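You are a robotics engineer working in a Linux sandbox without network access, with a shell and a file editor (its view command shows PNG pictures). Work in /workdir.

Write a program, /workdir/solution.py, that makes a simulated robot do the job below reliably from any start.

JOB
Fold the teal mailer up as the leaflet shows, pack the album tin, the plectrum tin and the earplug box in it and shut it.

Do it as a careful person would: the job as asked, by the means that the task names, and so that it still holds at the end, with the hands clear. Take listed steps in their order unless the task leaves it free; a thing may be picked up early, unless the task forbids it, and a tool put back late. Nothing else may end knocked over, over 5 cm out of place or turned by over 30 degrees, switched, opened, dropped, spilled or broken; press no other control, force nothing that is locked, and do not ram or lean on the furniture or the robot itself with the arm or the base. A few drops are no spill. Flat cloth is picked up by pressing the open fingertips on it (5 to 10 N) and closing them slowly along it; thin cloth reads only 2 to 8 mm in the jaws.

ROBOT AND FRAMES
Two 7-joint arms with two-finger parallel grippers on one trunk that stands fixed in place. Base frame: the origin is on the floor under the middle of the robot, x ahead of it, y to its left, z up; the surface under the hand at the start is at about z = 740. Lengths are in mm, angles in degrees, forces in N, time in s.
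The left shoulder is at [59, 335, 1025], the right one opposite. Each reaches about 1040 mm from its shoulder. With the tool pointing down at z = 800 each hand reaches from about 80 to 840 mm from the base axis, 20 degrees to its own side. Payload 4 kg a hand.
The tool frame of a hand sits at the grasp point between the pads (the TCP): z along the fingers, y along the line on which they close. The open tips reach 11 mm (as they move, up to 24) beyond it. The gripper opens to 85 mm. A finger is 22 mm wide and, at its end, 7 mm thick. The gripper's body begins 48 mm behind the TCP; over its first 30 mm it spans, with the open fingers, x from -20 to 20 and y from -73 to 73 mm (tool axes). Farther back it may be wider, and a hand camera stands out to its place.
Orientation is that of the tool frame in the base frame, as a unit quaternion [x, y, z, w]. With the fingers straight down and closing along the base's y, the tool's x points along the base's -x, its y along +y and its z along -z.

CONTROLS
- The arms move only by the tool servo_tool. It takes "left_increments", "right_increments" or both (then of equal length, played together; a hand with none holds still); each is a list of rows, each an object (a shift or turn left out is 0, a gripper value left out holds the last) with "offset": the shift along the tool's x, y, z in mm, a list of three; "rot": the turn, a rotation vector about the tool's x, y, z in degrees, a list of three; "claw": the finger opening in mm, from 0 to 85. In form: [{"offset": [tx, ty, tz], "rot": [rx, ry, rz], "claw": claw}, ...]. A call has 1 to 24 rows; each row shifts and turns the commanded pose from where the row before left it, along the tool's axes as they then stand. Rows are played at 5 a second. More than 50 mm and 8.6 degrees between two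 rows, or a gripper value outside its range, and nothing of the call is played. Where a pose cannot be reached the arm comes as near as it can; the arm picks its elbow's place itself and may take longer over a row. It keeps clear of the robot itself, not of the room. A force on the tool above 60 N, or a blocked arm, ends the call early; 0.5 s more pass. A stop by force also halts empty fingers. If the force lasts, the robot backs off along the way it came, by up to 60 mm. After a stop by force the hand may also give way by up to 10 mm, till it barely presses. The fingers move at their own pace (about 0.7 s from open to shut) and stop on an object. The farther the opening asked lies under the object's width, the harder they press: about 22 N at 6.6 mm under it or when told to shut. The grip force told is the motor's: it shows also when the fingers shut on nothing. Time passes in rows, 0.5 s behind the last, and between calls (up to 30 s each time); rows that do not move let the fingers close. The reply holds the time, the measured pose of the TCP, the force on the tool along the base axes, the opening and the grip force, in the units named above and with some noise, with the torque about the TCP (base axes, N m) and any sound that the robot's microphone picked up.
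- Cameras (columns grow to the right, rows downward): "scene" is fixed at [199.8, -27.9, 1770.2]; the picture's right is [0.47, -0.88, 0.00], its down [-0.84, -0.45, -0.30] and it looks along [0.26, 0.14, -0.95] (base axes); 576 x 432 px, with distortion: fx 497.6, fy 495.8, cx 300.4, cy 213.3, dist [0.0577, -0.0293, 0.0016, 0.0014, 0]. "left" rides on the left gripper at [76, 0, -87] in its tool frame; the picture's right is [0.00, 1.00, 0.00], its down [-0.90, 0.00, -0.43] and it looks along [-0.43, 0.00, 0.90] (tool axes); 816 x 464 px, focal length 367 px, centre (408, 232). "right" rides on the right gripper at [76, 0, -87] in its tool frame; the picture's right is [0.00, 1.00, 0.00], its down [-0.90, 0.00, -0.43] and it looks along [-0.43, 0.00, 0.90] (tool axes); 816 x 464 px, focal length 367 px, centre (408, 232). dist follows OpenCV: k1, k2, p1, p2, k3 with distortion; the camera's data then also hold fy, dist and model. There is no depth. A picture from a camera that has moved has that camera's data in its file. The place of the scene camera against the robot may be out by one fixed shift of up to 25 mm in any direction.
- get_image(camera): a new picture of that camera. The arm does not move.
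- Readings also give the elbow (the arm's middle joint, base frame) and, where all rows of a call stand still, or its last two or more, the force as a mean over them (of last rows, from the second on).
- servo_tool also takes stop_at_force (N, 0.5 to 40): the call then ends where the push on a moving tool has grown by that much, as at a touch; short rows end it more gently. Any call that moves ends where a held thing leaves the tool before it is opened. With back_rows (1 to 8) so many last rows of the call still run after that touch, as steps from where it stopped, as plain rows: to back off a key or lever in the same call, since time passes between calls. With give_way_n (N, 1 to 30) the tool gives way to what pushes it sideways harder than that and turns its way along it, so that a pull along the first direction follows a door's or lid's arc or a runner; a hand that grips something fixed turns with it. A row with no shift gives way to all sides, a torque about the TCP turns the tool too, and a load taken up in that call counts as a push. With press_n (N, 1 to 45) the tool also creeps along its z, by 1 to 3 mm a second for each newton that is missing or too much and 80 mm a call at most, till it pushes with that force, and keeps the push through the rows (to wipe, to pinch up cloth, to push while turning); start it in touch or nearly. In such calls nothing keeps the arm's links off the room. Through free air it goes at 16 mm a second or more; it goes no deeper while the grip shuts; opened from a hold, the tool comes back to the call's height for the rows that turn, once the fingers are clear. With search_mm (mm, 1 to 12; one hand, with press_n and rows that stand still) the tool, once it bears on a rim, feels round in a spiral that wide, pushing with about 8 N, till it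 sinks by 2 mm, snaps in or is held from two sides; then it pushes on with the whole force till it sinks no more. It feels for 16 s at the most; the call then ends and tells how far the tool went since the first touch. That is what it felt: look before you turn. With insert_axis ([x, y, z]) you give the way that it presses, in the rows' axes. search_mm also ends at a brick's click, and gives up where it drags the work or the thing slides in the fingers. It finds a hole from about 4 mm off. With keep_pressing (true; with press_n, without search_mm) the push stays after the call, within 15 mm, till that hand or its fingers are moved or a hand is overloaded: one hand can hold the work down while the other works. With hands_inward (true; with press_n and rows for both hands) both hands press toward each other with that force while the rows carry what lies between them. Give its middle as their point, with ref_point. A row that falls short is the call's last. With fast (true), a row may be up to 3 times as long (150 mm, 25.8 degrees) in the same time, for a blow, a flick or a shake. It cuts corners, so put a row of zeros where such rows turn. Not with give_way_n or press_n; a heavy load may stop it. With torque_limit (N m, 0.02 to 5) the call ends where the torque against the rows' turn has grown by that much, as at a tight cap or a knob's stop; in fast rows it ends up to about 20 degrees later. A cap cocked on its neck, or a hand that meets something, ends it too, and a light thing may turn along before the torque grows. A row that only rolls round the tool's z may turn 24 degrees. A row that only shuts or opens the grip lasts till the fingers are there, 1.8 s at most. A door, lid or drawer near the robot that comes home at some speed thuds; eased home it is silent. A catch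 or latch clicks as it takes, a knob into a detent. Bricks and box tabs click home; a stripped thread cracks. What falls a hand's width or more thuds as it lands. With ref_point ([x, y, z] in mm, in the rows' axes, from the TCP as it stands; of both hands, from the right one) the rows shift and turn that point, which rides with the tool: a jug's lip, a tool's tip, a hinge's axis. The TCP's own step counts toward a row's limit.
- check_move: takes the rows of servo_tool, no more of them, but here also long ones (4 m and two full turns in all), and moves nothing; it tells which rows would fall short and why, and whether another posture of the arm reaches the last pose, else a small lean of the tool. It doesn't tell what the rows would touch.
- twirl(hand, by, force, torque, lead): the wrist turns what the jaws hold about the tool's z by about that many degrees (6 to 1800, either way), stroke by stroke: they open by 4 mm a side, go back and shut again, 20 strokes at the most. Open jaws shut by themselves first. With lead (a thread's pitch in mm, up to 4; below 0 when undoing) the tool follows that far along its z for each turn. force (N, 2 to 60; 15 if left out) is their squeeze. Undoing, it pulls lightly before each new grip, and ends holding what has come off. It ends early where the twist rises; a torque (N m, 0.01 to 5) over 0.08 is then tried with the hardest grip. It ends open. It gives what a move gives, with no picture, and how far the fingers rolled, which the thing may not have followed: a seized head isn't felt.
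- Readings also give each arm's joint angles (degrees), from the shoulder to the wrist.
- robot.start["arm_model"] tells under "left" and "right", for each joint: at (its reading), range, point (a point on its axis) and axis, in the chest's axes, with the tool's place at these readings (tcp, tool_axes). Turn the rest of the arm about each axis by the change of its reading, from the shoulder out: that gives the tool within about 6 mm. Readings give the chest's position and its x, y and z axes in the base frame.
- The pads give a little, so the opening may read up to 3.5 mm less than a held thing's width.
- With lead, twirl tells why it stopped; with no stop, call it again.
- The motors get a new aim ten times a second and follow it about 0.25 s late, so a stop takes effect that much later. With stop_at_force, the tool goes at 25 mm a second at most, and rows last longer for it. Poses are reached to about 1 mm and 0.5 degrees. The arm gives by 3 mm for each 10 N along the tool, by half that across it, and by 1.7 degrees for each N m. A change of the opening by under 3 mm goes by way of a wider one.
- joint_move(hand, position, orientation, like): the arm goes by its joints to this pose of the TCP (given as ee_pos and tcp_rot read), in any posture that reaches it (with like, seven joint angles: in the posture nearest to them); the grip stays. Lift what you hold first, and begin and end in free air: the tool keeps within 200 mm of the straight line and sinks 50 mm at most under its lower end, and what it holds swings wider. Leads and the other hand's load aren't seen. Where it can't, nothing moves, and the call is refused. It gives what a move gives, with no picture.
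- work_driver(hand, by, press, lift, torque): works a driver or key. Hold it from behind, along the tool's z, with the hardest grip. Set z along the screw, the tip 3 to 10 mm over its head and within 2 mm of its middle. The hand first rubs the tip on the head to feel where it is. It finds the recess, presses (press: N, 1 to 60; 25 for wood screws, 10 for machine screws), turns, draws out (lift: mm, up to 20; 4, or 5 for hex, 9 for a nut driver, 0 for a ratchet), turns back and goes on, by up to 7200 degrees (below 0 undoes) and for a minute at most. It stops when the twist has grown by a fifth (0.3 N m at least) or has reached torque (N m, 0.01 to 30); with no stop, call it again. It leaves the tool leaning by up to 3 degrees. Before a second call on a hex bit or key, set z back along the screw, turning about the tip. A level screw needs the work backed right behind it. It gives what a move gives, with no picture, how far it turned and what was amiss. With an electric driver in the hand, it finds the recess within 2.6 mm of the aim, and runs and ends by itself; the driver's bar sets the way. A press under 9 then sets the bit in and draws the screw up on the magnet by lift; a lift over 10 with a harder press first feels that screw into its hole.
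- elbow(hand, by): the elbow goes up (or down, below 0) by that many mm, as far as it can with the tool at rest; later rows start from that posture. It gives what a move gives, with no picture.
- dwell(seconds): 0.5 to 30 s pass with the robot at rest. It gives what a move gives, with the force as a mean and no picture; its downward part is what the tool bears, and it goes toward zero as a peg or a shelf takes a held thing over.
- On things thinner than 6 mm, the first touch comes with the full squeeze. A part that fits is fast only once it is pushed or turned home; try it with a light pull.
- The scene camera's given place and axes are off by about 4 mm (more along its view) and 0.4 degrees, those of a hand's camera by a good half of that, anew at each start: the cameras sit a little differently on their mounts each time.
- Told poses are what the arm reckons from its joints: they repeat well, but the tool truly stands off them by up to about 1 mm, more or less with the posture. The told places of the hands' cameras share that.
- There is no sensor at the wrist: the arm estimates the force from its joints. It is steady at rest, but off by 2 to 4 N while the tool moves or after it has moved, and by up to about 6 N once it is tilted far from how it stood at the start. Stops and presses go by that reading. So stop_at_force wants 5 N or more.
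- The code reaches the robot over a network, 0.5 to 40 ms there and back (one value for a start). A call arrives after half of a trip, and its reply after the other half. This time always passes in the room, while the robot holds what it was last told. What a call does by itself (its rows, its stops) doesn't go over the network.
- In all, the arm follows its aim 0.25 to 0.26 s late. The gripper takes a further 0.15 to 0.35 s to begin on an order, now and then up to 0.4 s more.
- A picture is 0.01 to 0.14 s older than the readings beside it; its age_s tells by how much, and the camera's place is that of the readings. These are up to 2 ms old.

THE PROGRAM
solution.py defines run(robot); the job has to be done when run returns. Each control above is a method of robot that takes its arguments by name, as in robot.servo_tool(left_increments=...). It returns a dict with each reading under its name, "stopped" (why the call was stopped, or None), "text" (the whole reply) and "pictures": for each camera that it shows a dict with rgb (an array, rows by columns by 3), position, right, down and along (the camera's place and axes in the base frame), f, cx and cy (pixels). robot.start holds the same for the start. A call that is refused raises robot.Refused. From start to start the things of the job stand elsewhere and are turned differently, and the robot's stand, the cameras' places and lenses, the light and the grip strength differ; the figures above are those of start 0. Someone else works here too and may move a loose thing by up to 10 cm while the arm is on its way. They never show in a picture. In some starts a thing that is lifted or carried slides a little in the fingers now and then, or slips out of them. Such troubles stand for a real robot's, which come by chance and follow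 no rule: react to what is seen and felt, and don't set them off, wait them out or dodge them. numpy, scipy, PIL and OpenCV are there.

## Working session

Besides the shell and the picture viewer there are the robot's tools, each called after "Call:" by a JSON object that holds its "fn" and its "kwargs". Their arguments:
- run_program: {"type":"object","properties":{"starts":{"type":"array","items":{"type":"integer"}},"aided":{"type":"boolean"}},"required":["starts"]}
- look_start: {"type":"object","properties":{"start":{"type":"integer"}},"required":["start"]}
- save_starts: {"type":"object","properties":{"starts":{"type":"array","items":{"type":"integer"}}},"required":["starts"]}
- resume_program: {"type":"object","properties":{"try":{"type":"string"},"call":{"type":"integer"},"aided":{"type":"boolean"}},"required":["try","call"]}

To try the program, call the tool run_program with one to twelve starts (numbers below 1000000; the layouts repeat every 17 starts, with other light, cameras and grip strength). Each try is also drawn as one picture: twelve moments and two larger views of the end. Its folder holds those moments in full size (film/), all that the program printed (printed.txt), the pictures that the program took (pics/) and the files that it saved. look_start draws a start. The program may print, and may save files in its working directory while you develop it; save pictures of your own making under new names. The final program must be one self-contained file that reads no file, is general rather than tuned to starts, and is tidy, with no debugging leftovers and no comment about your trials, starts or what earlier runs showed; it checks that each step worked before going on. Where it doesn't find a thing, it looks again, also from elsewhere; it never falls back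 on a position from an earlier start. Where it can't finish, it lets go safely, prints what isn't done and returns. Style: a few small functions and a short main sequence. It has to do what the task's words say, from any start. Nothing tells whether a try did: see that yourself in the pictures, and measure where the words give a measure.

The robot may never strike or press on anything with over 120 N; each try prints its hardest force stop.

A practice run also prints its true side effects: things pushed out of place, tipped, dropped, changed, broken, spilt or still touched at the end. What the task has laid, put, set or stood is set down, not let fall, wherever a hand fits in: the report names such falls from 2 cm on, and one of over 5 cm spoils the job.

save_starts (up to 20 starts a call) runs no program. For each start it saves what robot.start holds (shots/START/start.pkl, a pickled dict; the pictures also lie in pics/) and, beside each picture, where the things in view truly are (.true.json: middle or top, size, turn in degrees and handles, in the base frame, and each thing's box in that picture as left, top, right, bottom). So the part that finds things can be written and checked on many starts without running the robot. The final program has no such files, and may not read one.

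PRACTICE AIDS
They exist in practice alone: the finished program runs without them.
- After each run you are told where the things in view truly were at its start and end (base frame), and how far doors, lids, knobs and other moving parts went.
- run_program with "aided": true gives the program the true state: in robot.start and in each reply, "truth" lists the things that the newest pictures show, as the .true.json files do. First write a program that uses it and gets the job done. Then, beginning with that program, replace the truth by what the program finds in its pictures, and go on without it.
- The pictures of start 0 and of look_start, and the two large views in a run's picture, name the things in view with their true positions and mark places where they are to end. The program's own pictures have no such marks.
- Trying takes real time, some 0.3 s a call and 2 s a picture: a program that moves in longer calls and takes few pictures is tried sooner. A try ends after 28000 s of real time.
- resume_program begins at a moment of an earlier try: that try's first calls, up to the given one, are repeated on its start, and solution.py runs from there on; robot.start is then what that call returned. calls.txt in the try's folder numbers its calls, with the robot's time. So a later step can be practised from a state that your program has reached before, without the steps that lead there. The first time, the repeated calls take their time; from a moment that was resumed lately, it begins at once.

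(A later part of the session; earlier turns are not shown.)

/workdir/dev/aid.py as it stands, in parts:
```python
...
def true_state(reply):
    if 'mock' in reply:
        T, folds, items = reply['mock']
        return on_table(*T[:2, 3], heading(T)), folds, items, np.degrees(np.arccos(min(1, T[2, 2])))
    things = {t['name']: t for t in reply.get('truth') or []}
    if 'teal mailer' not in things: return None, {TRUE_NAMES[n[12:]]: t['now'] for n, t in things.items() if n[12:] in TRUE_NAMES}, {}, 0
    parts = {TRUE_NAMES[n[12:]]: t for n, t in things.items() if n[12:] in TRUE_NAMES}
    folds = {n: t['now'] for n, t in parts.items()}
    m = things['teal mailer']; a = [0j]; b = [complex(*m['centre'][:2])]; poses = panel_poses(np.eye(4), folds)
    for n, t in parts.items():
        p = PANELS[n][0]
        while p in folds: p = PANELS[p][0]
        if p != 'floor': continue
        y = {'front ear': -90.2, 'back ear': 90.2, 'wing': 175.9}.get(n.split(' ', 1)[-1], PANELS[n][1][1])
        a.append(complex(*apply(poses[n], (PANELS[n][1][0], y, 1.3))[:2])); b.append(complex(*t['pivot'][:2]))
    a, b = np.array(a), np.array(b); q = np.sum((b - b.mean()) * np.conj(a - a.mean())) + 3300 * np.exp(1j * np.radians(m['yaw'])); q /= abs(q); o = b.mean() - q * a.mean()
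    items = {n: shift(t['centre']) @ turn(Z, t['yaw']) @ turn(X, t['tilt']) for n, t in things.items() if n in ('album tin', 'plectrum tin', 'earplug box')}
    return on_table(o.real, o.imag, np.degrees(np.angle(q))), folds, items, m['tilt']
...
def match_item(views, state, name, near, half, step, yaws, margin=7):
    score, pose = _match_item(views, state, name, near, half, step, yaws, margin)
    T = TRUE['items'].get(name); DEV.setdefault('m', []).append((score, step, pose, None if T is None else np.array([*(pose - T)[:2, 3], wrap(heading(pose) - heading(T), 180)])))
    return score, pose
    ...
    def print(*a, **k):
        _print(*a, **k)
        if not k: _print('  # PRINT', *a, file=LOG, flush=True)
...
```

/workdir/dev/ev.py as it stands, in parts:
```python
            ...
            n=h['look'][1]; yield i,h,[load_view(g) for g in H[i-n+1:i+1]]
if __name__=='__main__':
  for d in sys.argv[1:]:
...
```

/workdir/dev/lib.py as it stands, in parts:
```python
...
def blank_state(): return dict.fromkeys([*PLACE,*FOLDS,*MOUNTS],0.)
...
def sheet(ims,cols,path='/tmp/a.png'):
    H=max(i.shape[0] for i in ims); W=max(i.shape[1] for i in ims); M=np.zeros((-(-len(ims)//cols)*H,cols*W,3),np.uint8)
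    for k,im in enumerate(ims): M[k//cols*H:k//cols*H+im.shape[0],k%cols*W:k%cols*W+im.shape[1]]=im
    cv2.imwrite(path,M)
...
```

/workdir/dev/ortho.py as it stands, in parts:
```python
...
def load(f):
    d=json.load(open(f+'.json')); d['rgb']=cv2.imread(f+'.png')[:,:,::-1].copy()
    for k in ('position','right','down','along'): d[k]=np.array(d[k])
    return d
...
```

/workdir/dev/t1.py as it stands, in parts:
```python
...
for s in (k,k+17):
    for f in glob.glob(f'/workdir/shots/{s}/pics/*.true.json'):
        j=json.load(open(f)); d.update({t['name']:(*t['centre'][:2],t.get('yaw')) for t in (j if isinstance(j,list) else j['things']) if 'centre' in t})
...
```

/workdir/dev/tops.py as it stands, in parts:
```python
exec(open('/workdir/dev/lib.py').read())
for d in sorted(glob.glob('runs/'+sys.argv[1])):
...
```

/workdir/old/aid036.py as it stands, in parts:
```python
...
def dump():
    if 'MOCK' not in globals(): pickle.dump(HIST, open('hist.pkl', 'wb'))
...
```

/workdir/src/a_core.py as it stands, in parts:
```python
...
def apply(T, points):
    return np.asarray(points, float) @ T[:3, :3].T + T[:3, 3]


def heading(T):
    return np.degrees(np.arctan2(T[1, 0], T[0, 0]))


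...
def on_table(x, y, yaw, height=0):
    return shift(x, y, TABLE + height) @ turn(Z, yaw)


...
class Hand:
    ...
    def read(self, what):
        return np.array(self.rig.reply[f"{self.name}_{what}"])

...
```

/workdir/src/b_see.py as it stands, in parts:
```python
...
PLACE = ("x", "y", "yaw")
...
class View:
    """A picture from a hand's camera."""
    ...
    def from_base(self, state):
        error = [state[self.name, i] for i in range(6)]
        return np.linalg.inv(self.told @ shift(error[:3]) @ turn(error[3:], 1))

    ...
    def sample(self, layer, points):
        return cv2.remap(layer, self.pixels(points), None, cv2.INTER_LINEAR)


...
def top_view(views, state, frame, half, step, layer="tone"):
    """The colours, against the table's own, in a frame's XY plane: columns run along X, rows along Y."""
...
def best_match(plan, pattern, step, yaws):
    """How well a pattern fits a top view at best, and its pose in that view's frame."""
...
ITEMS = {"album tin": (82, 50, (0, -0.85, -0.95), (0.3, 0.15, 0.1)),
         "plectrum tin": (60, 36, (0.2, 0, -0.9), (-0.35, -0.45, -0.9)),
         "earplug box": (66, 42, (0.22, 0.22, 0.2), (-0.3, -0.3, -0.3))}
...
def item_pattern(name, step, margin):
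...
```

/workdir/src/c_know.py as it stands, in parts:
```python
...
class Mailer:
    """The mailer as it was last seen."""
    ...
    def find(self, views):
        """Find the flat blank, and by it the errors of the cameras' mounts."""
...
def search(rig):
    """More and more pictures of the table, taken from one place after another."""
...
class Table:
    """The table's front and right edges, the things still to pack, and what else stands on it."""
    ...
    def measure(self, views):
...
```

View /tmp/a.png

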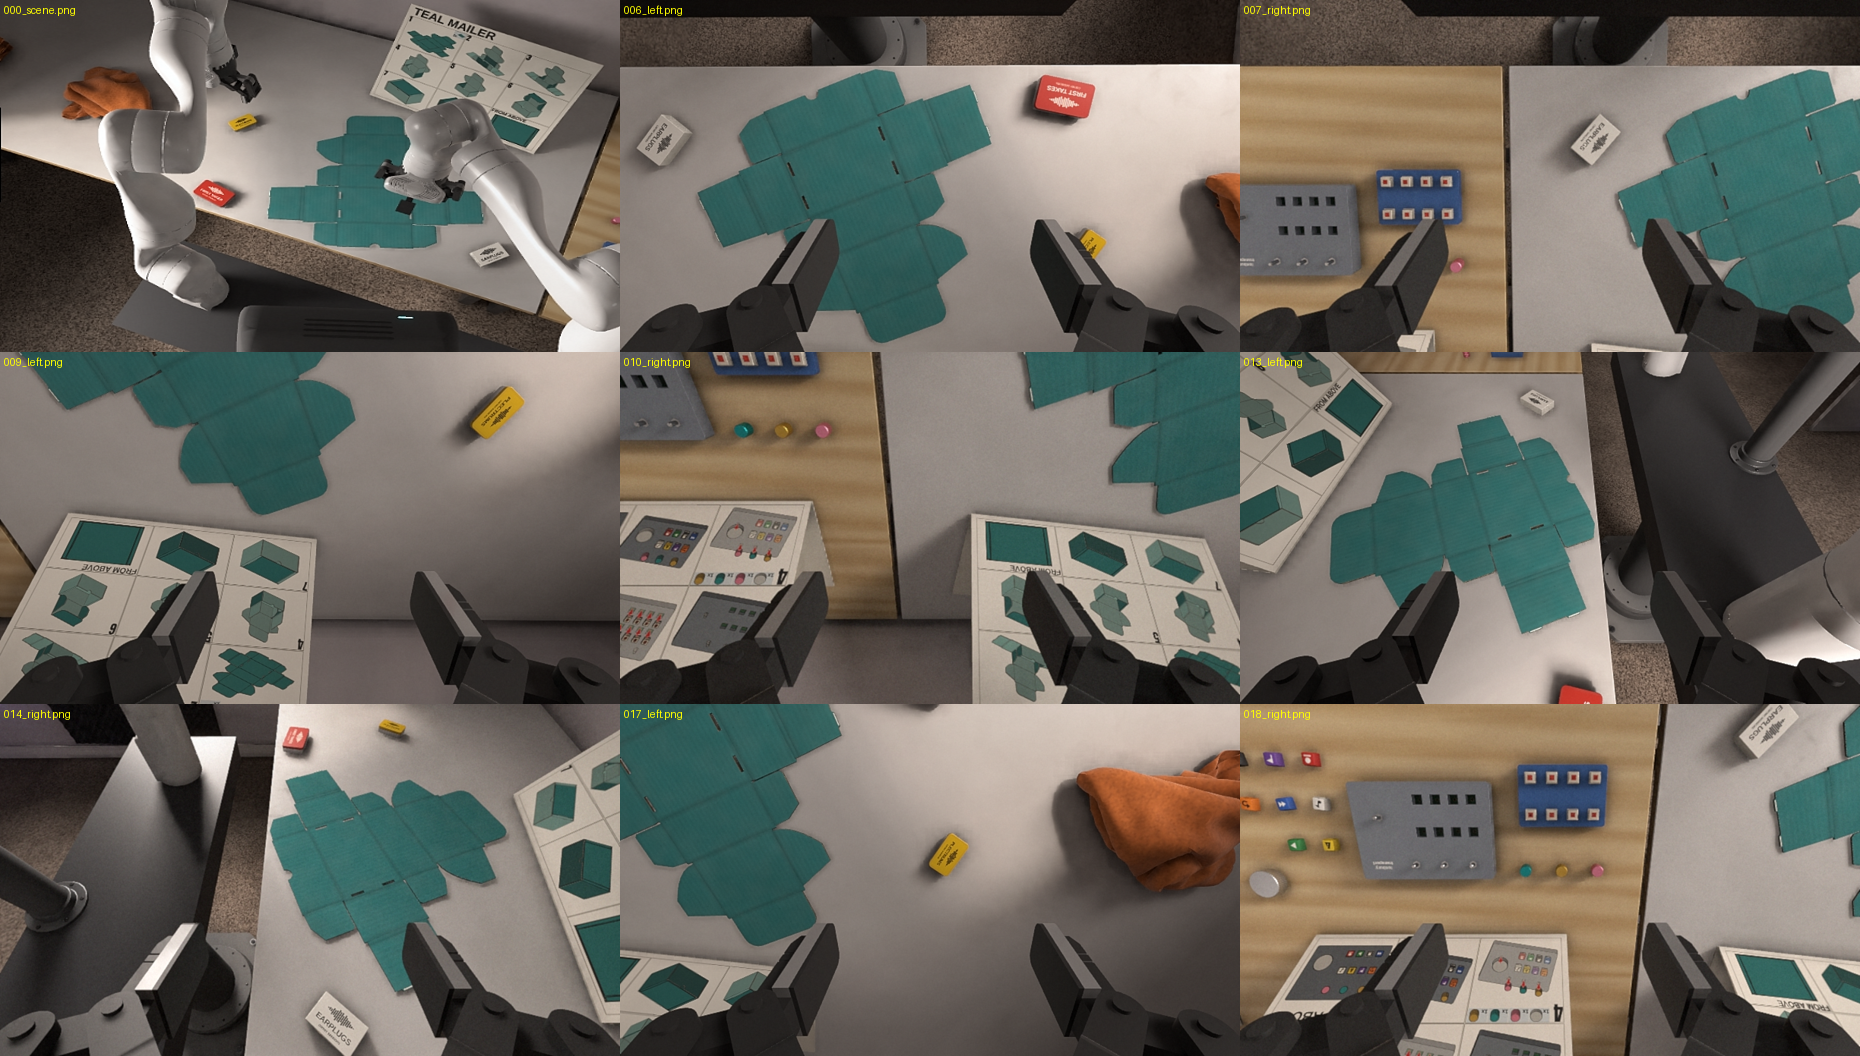

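```bash
cd /workdir && cat > dev/p218.py <<'E'
exec(open('/workdir/dev/lib.py').read())
def lv(f):
    p=json.load(open(f[:-4]+'.json')); p['rgb']=cv2.imread(f)[:,:,::-1].copy(); v=View('left' if 'left' in f.split('/')[-1] else 'right',p); v.rgb=p['rgb']; return v
fs=[f for f in sorted(glob.glob('runs/049_start218/pics/*.png')) if '/000_' not in f]
V=[lv(f) for f in fs[:10]]
class R: hands=()
box=Mailer(R); box.views=lambda *a,**k: V[4:6]
print(box.find(V[:4]),[round(box[k],1) for k in PLACE])
t=Table(box); t.measure(V[:4]); print(t.front,t.right)
true={'album tin':(312,439,-102),'plectrum tin':(548,483,-34),'earplug box':(374,-169,-41)}
for views in (V[:4],V[:4]+V[6:8],V[:4]+V[6:10]):
  for n in ITEMS:
    s,r=match_item(views,box.state,n,on_table(540,50,0,16),700,2.5,range(0,360,12))
    f=[match_item([v],box.state,n,r,70,1,range(-12,13,2))[0] for v in views]
    T=on_table(*true[n],16)
    st,rt=match_item(views,box.state,n,T,70,2.5,range(0,360,12))
    ft=[match_item([v],box.state,n,rt,70,1,range(-12,13,2))[0] for v in views]
    print(len(views),n,round(s,2),r[:2,3].round(),round(heading(r)),np.round(f,2),'| true',round(st,2),round(heading(rt)),np.round(ft,2))
E
python3 dev/p218.py
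```

```text
True [np.float64(418.6), np.float64(100.5), np.float64(-69.1)]
262 -298
4 album tin 0.43 [313. 434.] -108 [0.43 0.   0.   0.  ] | true 0.44 -102 [0.43 0.   0.   0.  ]
4 plectrum tin 0.66 [549. 479.] -36 [0.01 0.   0.65 0.  ] | true 0.65 -34 [0.01 0.   0.64 0.  ]
4 earplug box 0.77 [ 374. -166.] -36 [0.78 0.8  0.   0.  ] | true 0.8 -41 [0.77 0.8  0.   0.  ]
6 album tin 0.43 [313. 434.] -108 [0.43 0.   0.   0.   0.05 0.  ] | true 0.44 -102 [0.43 0.   0.   0.   0.05 0.  ]
6 plectrum tin 0.73 [549. 479.] -36 [0.01 0.   0.65 0.   0.74 0.  ] | true 0.72 -34 [0.01 0.   0.64 0.   0.74 0.  ]
6 earplug box 0.75 [ 374. -166.] -36 [0.78 0.8  0.   0.   0.   0.66] | true 0.77 -41 [0.77 0.8  0.   0.   0.   0.67]
8 album tin 0.44 [313. 434.] -108 [0.43 0.   0.   0.   0.05 0.   0.33 0.  ] | true 0.45 -102 [0.43 0.   0.   0.   0.05 0.   0.33 0.  ]
8 plectrum tin 0.71 [549. 479.] -36 [0.01 0.   0.65 0.   0.74 0.   0.66 0.  ] | true 0.71 -34 [0.01 0.   0.64 0.   0.74 0.   0.66 0.  ]
8 earplug box 0.77 [ 374. -166.] -36 [0.78 0.8  0.   0.   0.   0.66 0.78 0.8 ] | true 0.79 -41 [0.77 0.8  0.   0.   0.   0.67 0.77 0.79]
```

```bash
cd /workdir && cat >> dev/p218.py <<'E'
def show(a): return cv2.resize(np.uint8(np.clip(np.exp(a)*130,0,255))[:,:,::-1],None,fx=4,fy=4,interpolation=cv2.INTER_NEAREST)
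ims=[]
for n,i in (('album tin',0),('album tin',8),('plectrum tin',2)):
    p=top_view([V[i]],box.state,on_table(*true[n],16),55,1,'without_teal'); ims.append(show(p))
    print(n,'table',p[55,2].round(2),p[55,-3].round(2),'ground',p[55,55-int(ITEMS[n][0]/2)+6].round(2),'ink',p[55+int(.165*ITEMS[n][1]),55].round(2))
ims+= [show(item_pattern('album tin',1,7)),show(item_pattern('plectrum tin',1,7))]
sheet(ims,3)
E
python3 dev/p218.py | tail -3
```

```text
album tin table [0.43 0.43 0.43] [-0.65 -0.67 -0.68] ground [ 0.33 -0.34 -0.39] ink [0.47 0.36 0.34]
album tin table [0.44 0.44 0.45] [-0.95 -0.98 -0.98] ground [ 0.3  -0.24 -0.28] ink [0.45 0.34 0.31]
plectrum tin table [0.37 0.35 0.35] [0.03 0.02 0.02] ground [ 0.38  0.19 -0.98] ink [-0.16 -0.35 -1.07]
```

View /tmp/a.png

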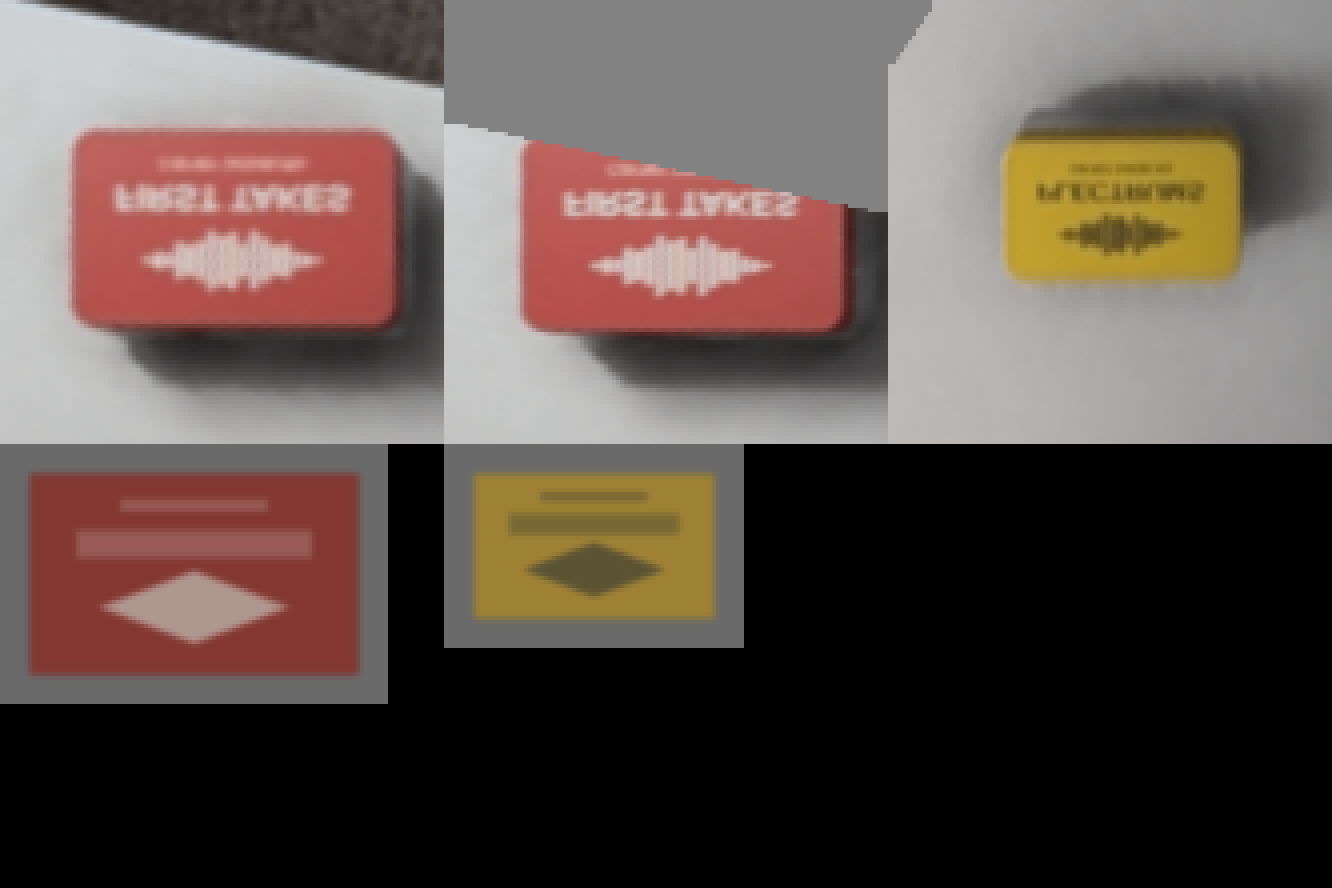

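Call:
{"fn": "save_starts", "kwargs": {"starts": [1000,1001,1002,1003,1004,1005,1006,1007,1008,1009,1010,1011,1012,1013,1014,1015,1016,1017,1018,1019]}}

```text
shots/1000: start.pkl, pics/000_scene.true.json, pics/000_right.true.json, pics/000_left.true.json
shots/1001: start.pkl, pics/000_scene.true.json, pics/000_right.true.json, pics/000_left.true.json
shots/1002: start.pkl, pics/000_scene.true.json, pics/000_right.true.json, pics/000_left.true.json
shots/1003: start.pkl, pics/000_scene.true.json, pics/000_right.true.json, pics/000_left.true.json
shots/1004: start.pkl, pics/000_scene.true.json, pics/000_right.true.json, pics/000_left.true.json
shots/1005: start.pkl, pics/000_scene.true.json, pics/000_right.true.json, pics/000_left.true.json
shots/1006: start.pkl, pics/000_scene.true.json, pics/000_right.true.json, pics/000_left.true.json
shots/1007: start.pkl, pics/000_scene.true.json, pics/000_right.true.json, pics/000_left.true.json
shots/1008: start.pkl, pics/000_scene.true.json, pics/000_right.true.json, pics/000_left.true.json
shots/1009: start.pkl, pics/000_scene.true.json, pics/000_right.true.json, pics/000_left.true.json
shots/1010: start.pkl, pics/000_scene.true.json, pics/000_right.true.json, pics/000_left.true.json
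shots/1011: start.pkl, pics/000_scene.true.json, pics/000_right.true.json, pics/000_left.true.json
shots/1012: start.pkl, pics/000_scene.true.json, pics/000_right.true.json, pics/000_left.true.json
shots/1013: start.pkl, pics/000_scene.true.json, pics/000_right.true.json, pics/000_left.true.json
shots/1014: start.pkl, pics/000_scene.true.json, pics/000_right.true.json, pics/000_left.true.json
shots/1015: start.pkl, pics/000_scene.true.json, pics/000_right.true.json, pics/000_left.true.json
shots/1016: start.pkl, pics/000_scene.true.json, pics/000_right.true.json, pics/000_left.true.json
shots/1017: start.pkl, pics/000_scene.true.json, pics/000_right.true.json, pics/000_left.true.json
shots/1018: start.pkl, pics/000_scene.true.json, pics/000_right.true.json, pics/000_left.true.json
shots/1019: start.pkl, pics/000_scene.true.json, pics/000_right.true.json, pics/000_left.true.json
```

```bash
cd /workdir && ls shots/1000 shots/1000/pics && head -c 500 shots/1000/pics/*left.true.json; df -h . | tail -1; nproc
```

```text
shots/1000:
pics
start.pkl

shots/1000/pics:
000_left.json
000_left.png
000_left.true.json
000_right.json
000_right.png
000_right.true.json
000_scene.json
000_scene.png
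000_scene.true.json
{"time_s": 0.0, "things": [{"name": "teal mailer", "centre": [419.0, 101.0, 741.0], "size": [166.0, 108.0, 3.0], "yaw": -69.0, "tilt": 0, "foot_top_z": [740.0, 743.0], "box": [0, 0, 114, 119]}, {"name": "album tin", "centre": [312.0, 439.0, 748.0], "size": [82.0, 50.0, 16.0], "yaw": -102.0, "tilt": 0, "foot_top_z": [740.0, 756.0]}, {"name": "teal mailer inside", "top": [422.0, 103.0, 743.0], "size": [122.0, 81.0], "yaw": -69.0}, {"name": "plectrum tin", "centre": [548.0, 483.0, 748.0], "size": [/dev/vda        252G  6.6G   75G   9% /
2
```

Call:
{"fn": "save_starts", "kwargs": {"starts": [1020,1021,1022,1023,1024,1025,1026,1027,1028,1029,1030,1031,1032,1033,1034,1035,1036,1037,1038,1039]}}

```text
shots/1020: start.pkl, pics/000_scene.true.json, pics/000_right.true.json, pics/000_left.true.json
shots/1021: start.pkl, pics/000_scene.true.json, pics/000_right.true.json, pics/000_left.true.json
shots/1022: start.pkl, pics/000_scene.true.json, pics/000_right.true.json, pics/000_left.true.json
shots/1023: start.pkl, pics/000_scene.true.json, pics/000_right.true.json, pics/000_left.true.json
shots/1024: start.pkl, pics/000_scene.true.json, pics/000_right.true.json, pics/000_left.true.json
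shots/1025: start.pkl, pics/000_scene.true.json, pics/000_right.true.json, pics/000_left.true.json
shots/1026: start.pkl, pics/000_scene.true.json, pics/000_right.true.json, pics/000_left.true.json
shots/1027: start.pkl, pics/000_scene.true.json, pics/000_right.true.json, pics/000_left.true.json
shots/1028: start.pkl, pics/000_scene.true.json, pics/000_right.true.json, pics/000_left.true.json
shots/1029: start.pkl, pics/000_scene.true.json, pics/000_right.true.json, pics/000_left.true.json
shots/1030: start.pkl, pics/000_scene.true.json, pics/000_right.true.json, pics/000_left.true.json
shots/1031: start.pkl, pics/000_scene.true.json, pics/000_right.true.json, pics/000_left.true.json
shots/1032: start.pkl, pics/000_scene.true.json, pics/000_right.true.json, pics/000_left.true.json
shots/1033: start.pkl, pics/000_scene.true.json, pics/000_right.true.json, pics/000_left.true.json
shots/1034: start.pkl, pics/000_scene.true.json, pics/000_right.true.json, pics/000_left.true.json
shots/1035: start.pkl, pics/000_scene.true.json, pics/000_right.true.json, pics/000_left.true.json
shots/1036: start.pkl, pics/000_scene.true.json, pics/000_right.true.json, pics/000_left.true.json
shots/1037: start.pkl, pics/000_scene.true.json, pics/000_right.true.json, pics/000_left.true.json
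shots/1038: start.pkl, pics/000_scene.true.json, pics/000_right.true.json, pics/000_left.true.json
shots/1039: start.pkl, pics/000_scene.true.json, pics/000_right.true.json, pics/000_left.true.json
```

Call:
{"fn": "save_starts", "kwargs": {"starts": [1040,1041,1042,1043,1044,1045,1046,1047,1048,1049,1050,1051,1052,1053,1054,1055,1056,1057,1058,1059]}}

```text
shots/1040: start.pkl, pics/000_scene.true.json, pics/000_right.true.json, pics/000_left.true.json
shots/1041: start.pkl, pics/000_scene.true.json, pics/000_right.true.json, pics/000_left.true.json
shots/1042: start.pkl, pics/000_scene.true.json, pics/000_right.true.json, pics/000_left.true.json
shots/1043: start.pkl, pics/000_scene.true.json, pics/000_right.true.json, pics/000_left.true.json
shots/1044: start.pkl, pics/000_scene.true.json, pics/000_right.true.json, pics/000_left.true.json
shots/1045: start.pkl, pics/000_scene.true.json, pics/000_right.true.json, pics/000_left.true.json
shots/1046: start.pkl, pics/000_scene.true.json, pics/000_right.true.json, pics/000_left.true.json
shots/1047: start.pkl, pics/000_scene.true.json, pics/000_right.true.json, pics/000_left.true.json
shots/1048: start.pkl, pics/000_scene.true.json, pics/000_right.true.json, pics/000_left.true.json
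shots/1049: start.pkl, pics/000_scene.true.json, pics/000_right.true.json, pics/000_left.true.json
shots/1050: start.pkl, pics/000_scene.true.json, pics/000_right.true.json, pics/000_left.true.json
shots/1051: start.pkl, pics/000_scene.true.json, pics/000_right.true.json, pics/000_left.true.json
shots/1052: start.pkl, pics/000_scene.true.json, pics/000_right.true.json, pics/000_left.true.json
shots/1053: start.pkl, pics/000_scene.true.json, pics/000_right.true.json, pics/000_left.true.json
shots/1054: start.pkl, pics/000_scene.true.json, pics/000_right.true.json, pics/000_left.true.json
shots/1055: start.pkl, pics/000_scene.true.json, pics/000_right.true.json, pics/000_left.true.json
shots/1056: start.pkl, pics/000_scene.true.json, pics/000_right.true.json, pics/000_left.true.json
shots/1057: start.pkl, pics/000_scene.true.json, pics/000_right.true.json, pics/000_left.true.json
shots/1058: start.pkl, pics/000_scene.true.json, pics/000_right.true.json, pics/000_left.true.json
shots/1059: start.pkl, pics/000_scene.true.json, pics/000_right.true.json, pics/000_left.true.json
```

Call:
{"fn": "save_starts", "kwargs": {"starts": [1060,1061,1062,1063,1064,1065,1066,1067,1068,1069,1070,1071,1072,1073,1074,1075,1076,1077,1078,1079]}}

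```text
shots/1060: start.pkl, pics/000_scene.true.json, pics/000_right.true.json, pics/000_left.true.json
shots/1061: start.pkl, pics/000_scene.true.json, pics/000_right.true.json, pics/000_left.true.json
shots/1062: start.pkl, pics/000_scene.true.json, pics/000_right.true.json, pics/000_left.true.json
shots/1063: start.pkl, pics/000_scene.true.json, pics/000_right.true.json, pics/000_left.true.json
shots/1064: start.pkl, pics/000_scene.true.json, pics/000_right.true.json, pics/000_left.true.json
shots/1065: start.pkl, pics/000_scene.true.json, pics/000_right.true.json, pics/000_left.true.json
shots/1066: start.pkl, pics/000_scene.true.json, pics/000_right.true.json, pics/000_left.true.json
shots/1067: start.pkl, pics/000_scene.true.json, pics/000_right.true.json, pics/000_left.true.json
shots/1068: start.pkl, pics/000_scene.true.json, pics/000_right.true.json, pics/000_left.true.json
shots/1069: start.pkl, pics/000_scene.true.json, pics/000_right.true.json, pics/000_left.true.json
shots/1070: start.pkl, pics/000_scene.true.json, pics/000_right.true.json, pics/000_left.true.json
shots/1071: start.pkl, pics/000_scene.true.json, pics/000_right.true.json, pics/000_left.true.json
shots/1072: start.pkl, pics/000_scene.true.json, pics/000_right.true.json, pics/000_left.true.json
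shots/1073: start.pkl, pics/000_scene.true.json, pics/000_right.true.json, pics/000_left.true.json
shots/1074: start.pkl, pics/000_scene.true.json, pics/000_right.true.json, pics/000_left.true.json
shots/1075: start.pkl, pics/000_scene.true.json, pics/000_right.true.json, pics/000_left.true.json
shots/1076: start.pkl, pics/000_scene.true.json, pics/000_right.true.json, pics/000_left.true.json
shots/1077: start.pkl, pics/000_scene.true.json, pics/000_right.true.json, pics/000_left.true.json
shots/1078: start.pkl, pics/000_scene.true.json, pics/000_right.true.json, pics/000_left.true.json
shots/1079: start.pkl, pics/000_scene.true.json, pics/000_right.true.json, pics/000_left.true.json
```

Call:
{"fn": "save_starts", "kwargs": {"starts": [1080,1081,1082,1083,1084,1085,1086,1087,1088,1089,1090,1091,1092,1093,1094,1095,1096,1097,1098,1099]}}

```text
shots/1080: start.pkl, pics/000_scene.true.json, pics/000_right.true.json, pics/000_left.true.json
shots/1081: start.pkl, pics/000_scene.true.json, pics/000_right.true.json, pics/000_left.true.json
shots/1082: start.pkl, pics/000_scene.true.json, pics/000_right.true.json, pics/000_left.true.json
shots/1083: start.pkl, pics/000_scene.true.json, pics/000_right.true.json, pics/000_left.true.json
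shots/1084: start.pkl, pics/000_scene.true.json, pics/000_right.true.json, pics/000_left.true.json
shots/1085: start.pkl, pics/000_scene.true.json, pics/000_right.true.json, pics/000_left.true.json
shots/1086: start.pkl, pics/000_scene.true.json, pics/000_right.true.json, pics/000_left.true.json
shots/1087: start.pkl, pics/000_scene.true.json, pics/000_right.true.json, pics/000_left.true.json
shots/1088: start.pkl, pics/000_scene.true.json, pics/000_right.true.json, pics/000_left.true.json
shots/1089: start.pkl, pics/000_scene.true.json, pics/000_right.true.json, pics/000_left.true.json
shots/1090: start.pkl, pics/000_scene.true.json, pics/000_right.true.json, pics/000_left.true.json
shots/1091: start.pkl, pics/000_scene.true.json, pics/000_right.true.json, pics/000_left.true.json
shots/1092: start.pkl, pics/000_scene.true.json, pics/000_right.true.json, pics/000_left.true.json
shots/1093: start.pkl, pics/000_scene.true.json, pics/000_right.true.json, pics/000_left.true.json
shots/1094: start.pkl, pics/000_scene.true.json, pics/000_right.true.json, pics/000_left.true.json
shots/1095: start.pkl, pics/000_scene.true.json, pics/000_right.true.json, pics/000_left.true.json
shots/1096: start.pkl, pics/000_scene.true.json, pics/000_right.true.json, pics/000_left.true.json
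shots/1097: start.pkl, pics/000_scene.true.json, pics/000_right.true.json, pics/000_left.true.json
shots/1098: start.pkl, pics/000_scene.true.json, pics/000_right.true.json, pics/000_left.true.json
shots/1099: start.pkl, pics/000_scene.true.json, pics/000_right.true.json, pics/000_left.true.json
```

Call:
{"fn": "save_starts", "kwargs": {"starts": [1100,1101,1102,1103,1104,1105,1106,1107,1108,1109,1110,1111,1112,1113,1114,1115,1116,1117,1118,1119]}}

```text
shots/1100: start.pkl, pics/000_scene.true.json, pics/000_right.true.json, pics/000_left.true.json
shots/1101: start.pkl, pics/000_scene.true.json, pics/000_right.true.json, pics/000_left.true.json
shots/1102: start.pkl, pics/000_scene.true.json, pics/000_right.true.json, pics/000_left.true.json
shots/1103: start.pkl, pics/000_scene.true.json, pics/000_right.true.json, pics/000_left.true.json
shots/1104: start.pkl, pics/000_scene.true.json, pics/000_right.true.json, pics/000_left.true.json
shots/1105: start.pkl, pics/000_scene.true.json, pics/000_right.true.json, pics/000_left.true.json
shots/1106: start.pkl, pics/000_scene.true.json, pics/000_right.true.json, pics/000_left.true.json
shots/1107: start.pkl, pics/000_scene.true.json, pics/000_right.true.json, pics/000_left.true.json
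shots/1108: start.pkl, pics/000_scene.true.json, pics/000_right.true.json, pics/000_left.true.json
shots/1109: start.pkl, pics/000_scene.true.json, pics/000_right.true.json, pics/000_left.true.json
shots/1110: start.pkl, pics/000_scene.true.json, pics/000_right.true.json, pics/000_left.true.json
shots/1111: start.pkl, pics/000_scene.true.json, pics/000_right.true.json, pics/000_left.true.json
shots/1112: start.pkl, pics/000_scene.true.json, pics/000_right.true.json, pics/000_left.true.json
shots/1113: start.pkl, pics/000_scene.true.json, pics/000_right.true.json, pics/000_left.true.json
shots/1114: start.pkl, pics/000_scene.true.json, pics/000_right.true.json, pics/000_left.true.json
shots/1115: start.pkl, pics/000_scene.true.json, pics/000_right.true.json, pics/000_left.true.json
shots/1116: start.pkl, pics/000_scene.true.json, pics/000_right.true.json, pics/000_left.true.json
shots/1117: start.pkl, pics/000_scene.true.json, pics/000_right.true.json, pics/000_left.true.json
shots/1118: start.pkl, pics/000_scene.true.json, pics/000_right.true.json, pics/000_left.true.json
shots/1119: start.pkl, pics/000_scene.true.json, pics/000_right.true.json, pics/000_left.true.json
```

Call:
{"fn": "save_starts", "kwargs": {"starts": [1120,1121,1122,1123,1124,1125,1126,1127,1128,1129,1130,1131,1132,1133,1134,1135,1136,1137,1138,1139]}}

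```text
shots/1120: start.pkl, pics/000_scene.true.json, pics/000_right.true.json, pics/000_left.true.json
shots/1121: start.pkl, pics/000_scene.true.json, pics/000_right.true.json, pics/000_left.true.json
shots/1122: start.pkl, pics/000_scene.true.json, pics/000_right.true.json, pics/000_left.true.json
shots/1123: start.pkl, pics/000_scene.true.json, pics/000_right.true.json, pics/000_left.true.json
shots/1124: start.pkl, pics/000_scene.true.json, pics/000_right.true.json, pics/000_left.true.json
shots/1125: start.pkl, pics/000_scene.true.json, pics/000_right.true.json, pics/000_left.true.json
shots/1126: start.pkl, pics/000_scene.true.json, pics/000_right.true.json, pics/000_left.true.json
shots/1127: start.pkl, pics/000_scene.true.json, pics/000_right.true.json, pics/000_left.true.json
shots/1128: start.pkl, pics/000_scene.true.json, pics/000_right.true.json, pics/000_left.true.json
shots/1129: start.pkl, pics/000_scene.true.json, pics/000_right.true.json, pics/000_left.true.json
shots/1130: start.pkl, pics/000_scene.true.json, pics/000_right.true.json, pics/000_left.true.json
shots/1131: start.pkl, pics/000_scene.true.json, pics/000_right.true.json, pics/000_left.true.json
shots/1132: start.pkl, pics/000_scene.true.json, pics/000_right.true.json, pics/000_left.true.json
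shots/1133: start.pkl, pics/000_scene.true.json, pics/000_right.true.json, pics/000_left.true.json
shots/1134: start.pkl, pics/000_scene.true.json, pics/000_right.true.json, pics/000_left.true.json
shots/1135: start.pkl, pics/000_scene.true.json, pics/000_right.true.json, pics/000_left.true.json
shots/1136: start.pkl, pics/000_scene.true.json, pics/000_right.true.json, pics/000_left.true.json
shots/1137: start.pkl, pics/000_scene.true.json, pics/000_right.true.json, pics/000_left.true.json
shots/1138: start.pkl, pics/000_scene.true.json, pics/000_right.true.json, pics/000_left.true.json
shots/1139: start.pkl, pics/000_scene.true.json, pics/000_right.true.json, pics/000_left.true.json
```

Call:
{"fn": "save_starts", "kwargs": {"starts": [1140,1141,1142,1143,1144,1145,1146,1147,1148,1149,1150,1151,1152,1153,1154,1155,1156,1157,1158,1159]}}

```text
shots/1140: start.pkl, pics/000_scene.true.json, pics/000_right.true.json, pics/000_left.true.json
shots/1141: start.pkl, pics/000_scene.true.json, pics/000_right.true.json, pics/000_left.true.json
shots/1142: start.pkl, pics/000_scene.true.json, pics/000_right.true.json, pics/000_left.true.json
shots/1143: start.pkl, pics/000_scene.true.json, pics/000_right.true.json, pics/000_left.true.json
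shots/1144: start.pkl, pics/000_scene.true.json, pics/000_right.true.json, pics/000_left.true.json
shots/1145: start.pkl, pics/000_scene.true.json, pics/000_right.true.json, pics/000_left.true.json
shots/1146: start.pkl, pics/000_scene.true.json, pics/000_right.true.json, pics/000_left.true.json
shots/1147: start.pkl, pics/000_scene.true.json, pics/000_right.true.json, pics/000_left.true.json
shots/1148: start.pkl, pics/000_scene.true.json, pics/000_right.true.json, pics/000_left.true.json
shots/1149: start.pkl, pics/000_scene.true.json, pics/000_right.true.json, pics/000_left.true.json
shots/1150: start.pkl, pics/000_scene.true.json, pics/000_right.true.json, pics/000_left.true.json
shots/1151: start.pkl, pics/000_scene.true.json, pics/000_right.true.json, pics/000_left.true.json
shots/1152: start.pkl, pics/000_scene.true.json, pics/000_right.true.json, pics/000_left.true.json
shots/1153: start.pkl, pics/000_scene.true.json, pics/000_right.true.json, pics/000_left.true.json
shots/1154: start.pkl, pics/000_scene.true.json, pics/000_right.true.json, pics/000_left.true.json
shots/1155: start.pkl, pics/000_scene.true.json, pics/000_right.true.json, pics/000_left.true.json
shots/1156: start.pkl, pics/000_scene.true.json, pics/000_right.true.json, pics/000_left.true.json
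shots/1157: start.pkl, pics/000_scene.true.json, pics/000_right.true.json, pics/000_left.true.json
shots/1158: start.pkl, pics/000_scene.true.json, pics/000_right.true.json, pics/000_left.true.json
shots/1159: start.pkl, pics/000_scene.true.json, pics/000_right.true.json, pics/000_left.true.json
```

```bash
cd /workdir && python3 - <<'E'
from PIL import Image, ImageDraw
W=Image.new('RGB',(13*154,13*115))
for i,s in enumerate(range(1000,1160)):
    im=Image.open(f'/workdir/shots/{s}/pics/000_scene.png').convert('RGB').resize((154,115),Image.LANCZOS)
    ImageDraw.Draw(im).text((2,102),str(s),fill=(255,255,0))
    W.paste(im,((i%13)*154,(i//13)*115))
W.save('/tmp/a.png')
E
```

```text
(no output)
```

View /tmp/a.png

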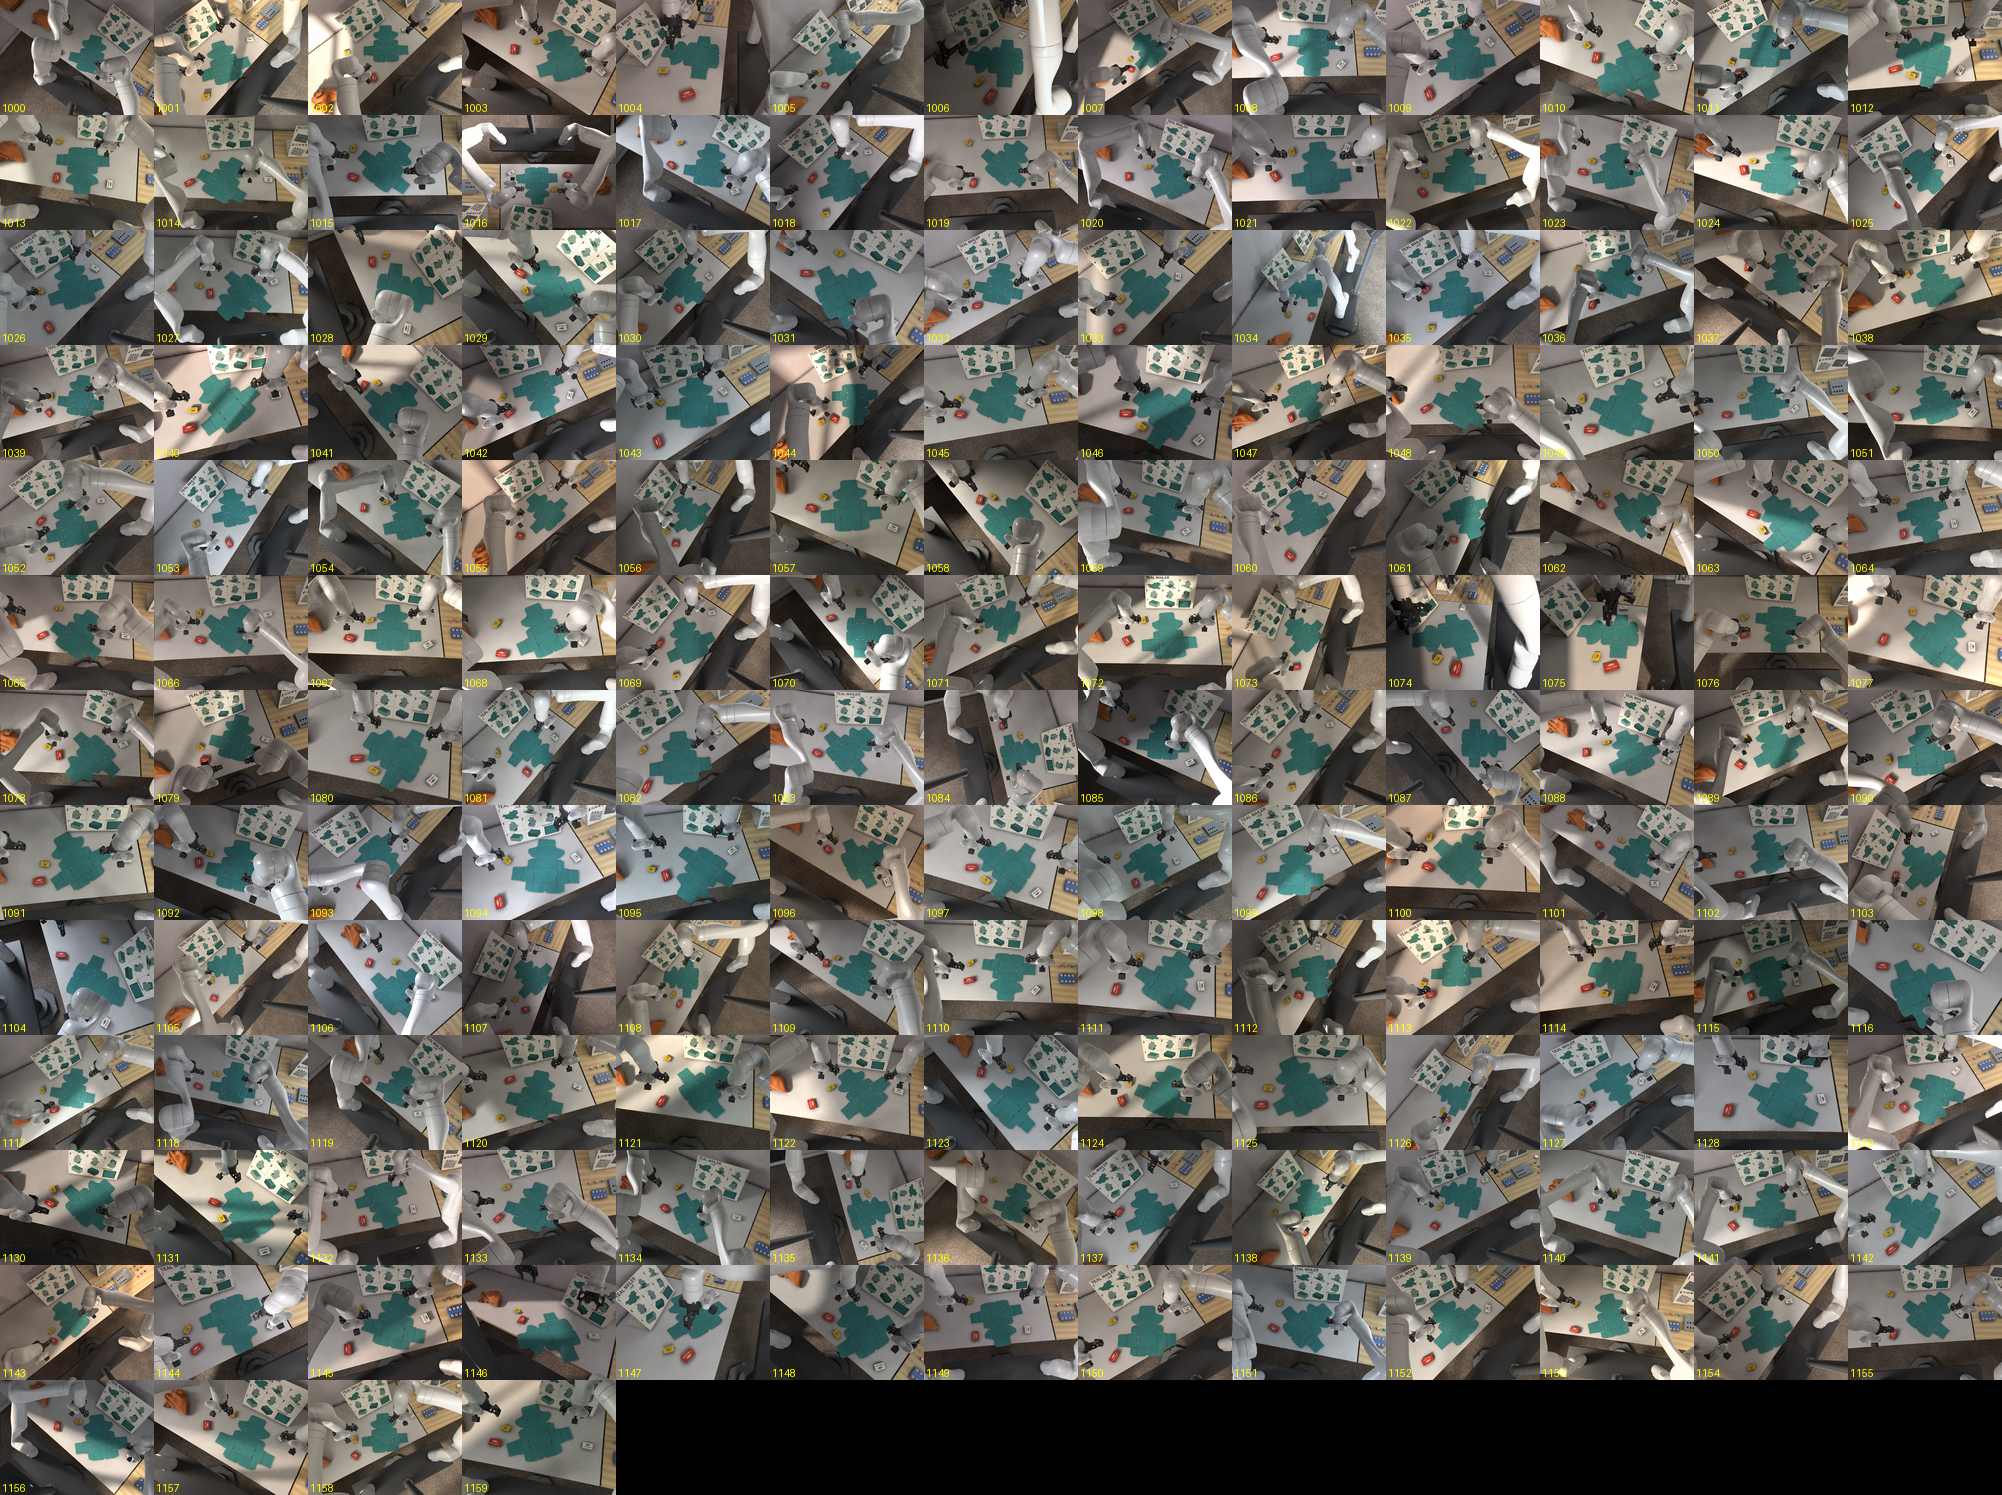

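```bash
cd /workdir && cat > dev/itemset.py <<'E'
exec(open('/workdir/dev/lib.py').read())
def lv(f):
    p=json.load(open(f[:-4]+'.json')); p['rgb']=cv2.imread(f)[:,:,::-1].copy(); v=View('left' if 'left' in f.split('/')[-1] else 'right',p); v.rgb=p['rgb']; return v
LAY={}
for s in range(1000,1068):
    for f in glob.glob(f'shots/{s}/pics/*.true.json'):
        for t in json.load(open(f))['things']:
            if t['name'] in ITEMS or t['name']=='teal mailer': LAY.setdefault(s%17,{})[t['name']]=(*t['centre'][:2],t['yaw'])
S0=blank_state()
def show(a,k=2): return cv2.resize(np.uint8(np.clip(np.exp(a)*130,0,255))[:,:,::-1],None,fx=k,fy=k,interpolation=cv2.INTER_LINEAR)
def whole(v,T,n):
    L,W=ITEMS[n][:2]; g=np.dstack([*np.meshgrid(np.linspace(-L/2-12,L/2+12,9),np.linspace(-W/2-12,W/2+12,9)),np.zeros((9,9))])
    return v.sample(v.clear,apply(v.from_base(S0)@T,g)).min()>0.99
if __name__=='__main__' and len(sys.argv)>1 and sys.argv[1]=='build':
    files=[(int(d.split('/')[1]),f) for d in glob.glob('shots/*') for f in (d+'/pics/000_left.png',d+'/pics/000_right.png')]
    for d in sorted(glob.glob('runs/04[4-9]_*')+glob.glob('runs/05*')):
        fs=[f for f in sorted(glob.glob(d+'/pics/*.png')) if 'scene' not in f][:6]
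        files+=[(int(re.search(r'start(\d+)',d)[1]),f) for f in fs]
    out=[]
    for s,f in files:
        v=lv(f)
        for n in ITEMS:
            T=on_table(*LAY[s%17][n],16)
            if whole(v,T,n): out.append((s,f,n,top_view([v],S0,T,70,1,'without_teal')))
    pickle.dump(out,open('/tmp/itemset.pkl','wb'))
    ims=[]
    for n in ITEMS:
        sc=sorted([(best_match(p,item_pattern(n,1,7),1,(-2,0,2))[0],s,i) for i,(s,f,m,p) in enumerate(out) if m==n])
        print(n,len(sc),np.percentile([a[0] for a in sc],[0,1,3,10,50]).round(2))
        for a,s,i in sc[:12]:
            im=show(out[i][3][20:-20],1.5).copy(); cv2.putText(im,f'{s} {a:.2f}',(2,12),0,.45,(255,0,0)); ims.append(im)
    sheet(ims,6)
E
python3 dev/itemset.py build
```

```text
album tin 160 [0.   0.01 0.64 0.73 0.82]
plectrum tin 332 [0.44 0.6  0.66 0.72 0.83]
earplug box 230 [0.27 0.6  0.65 0.7  0.81]
```

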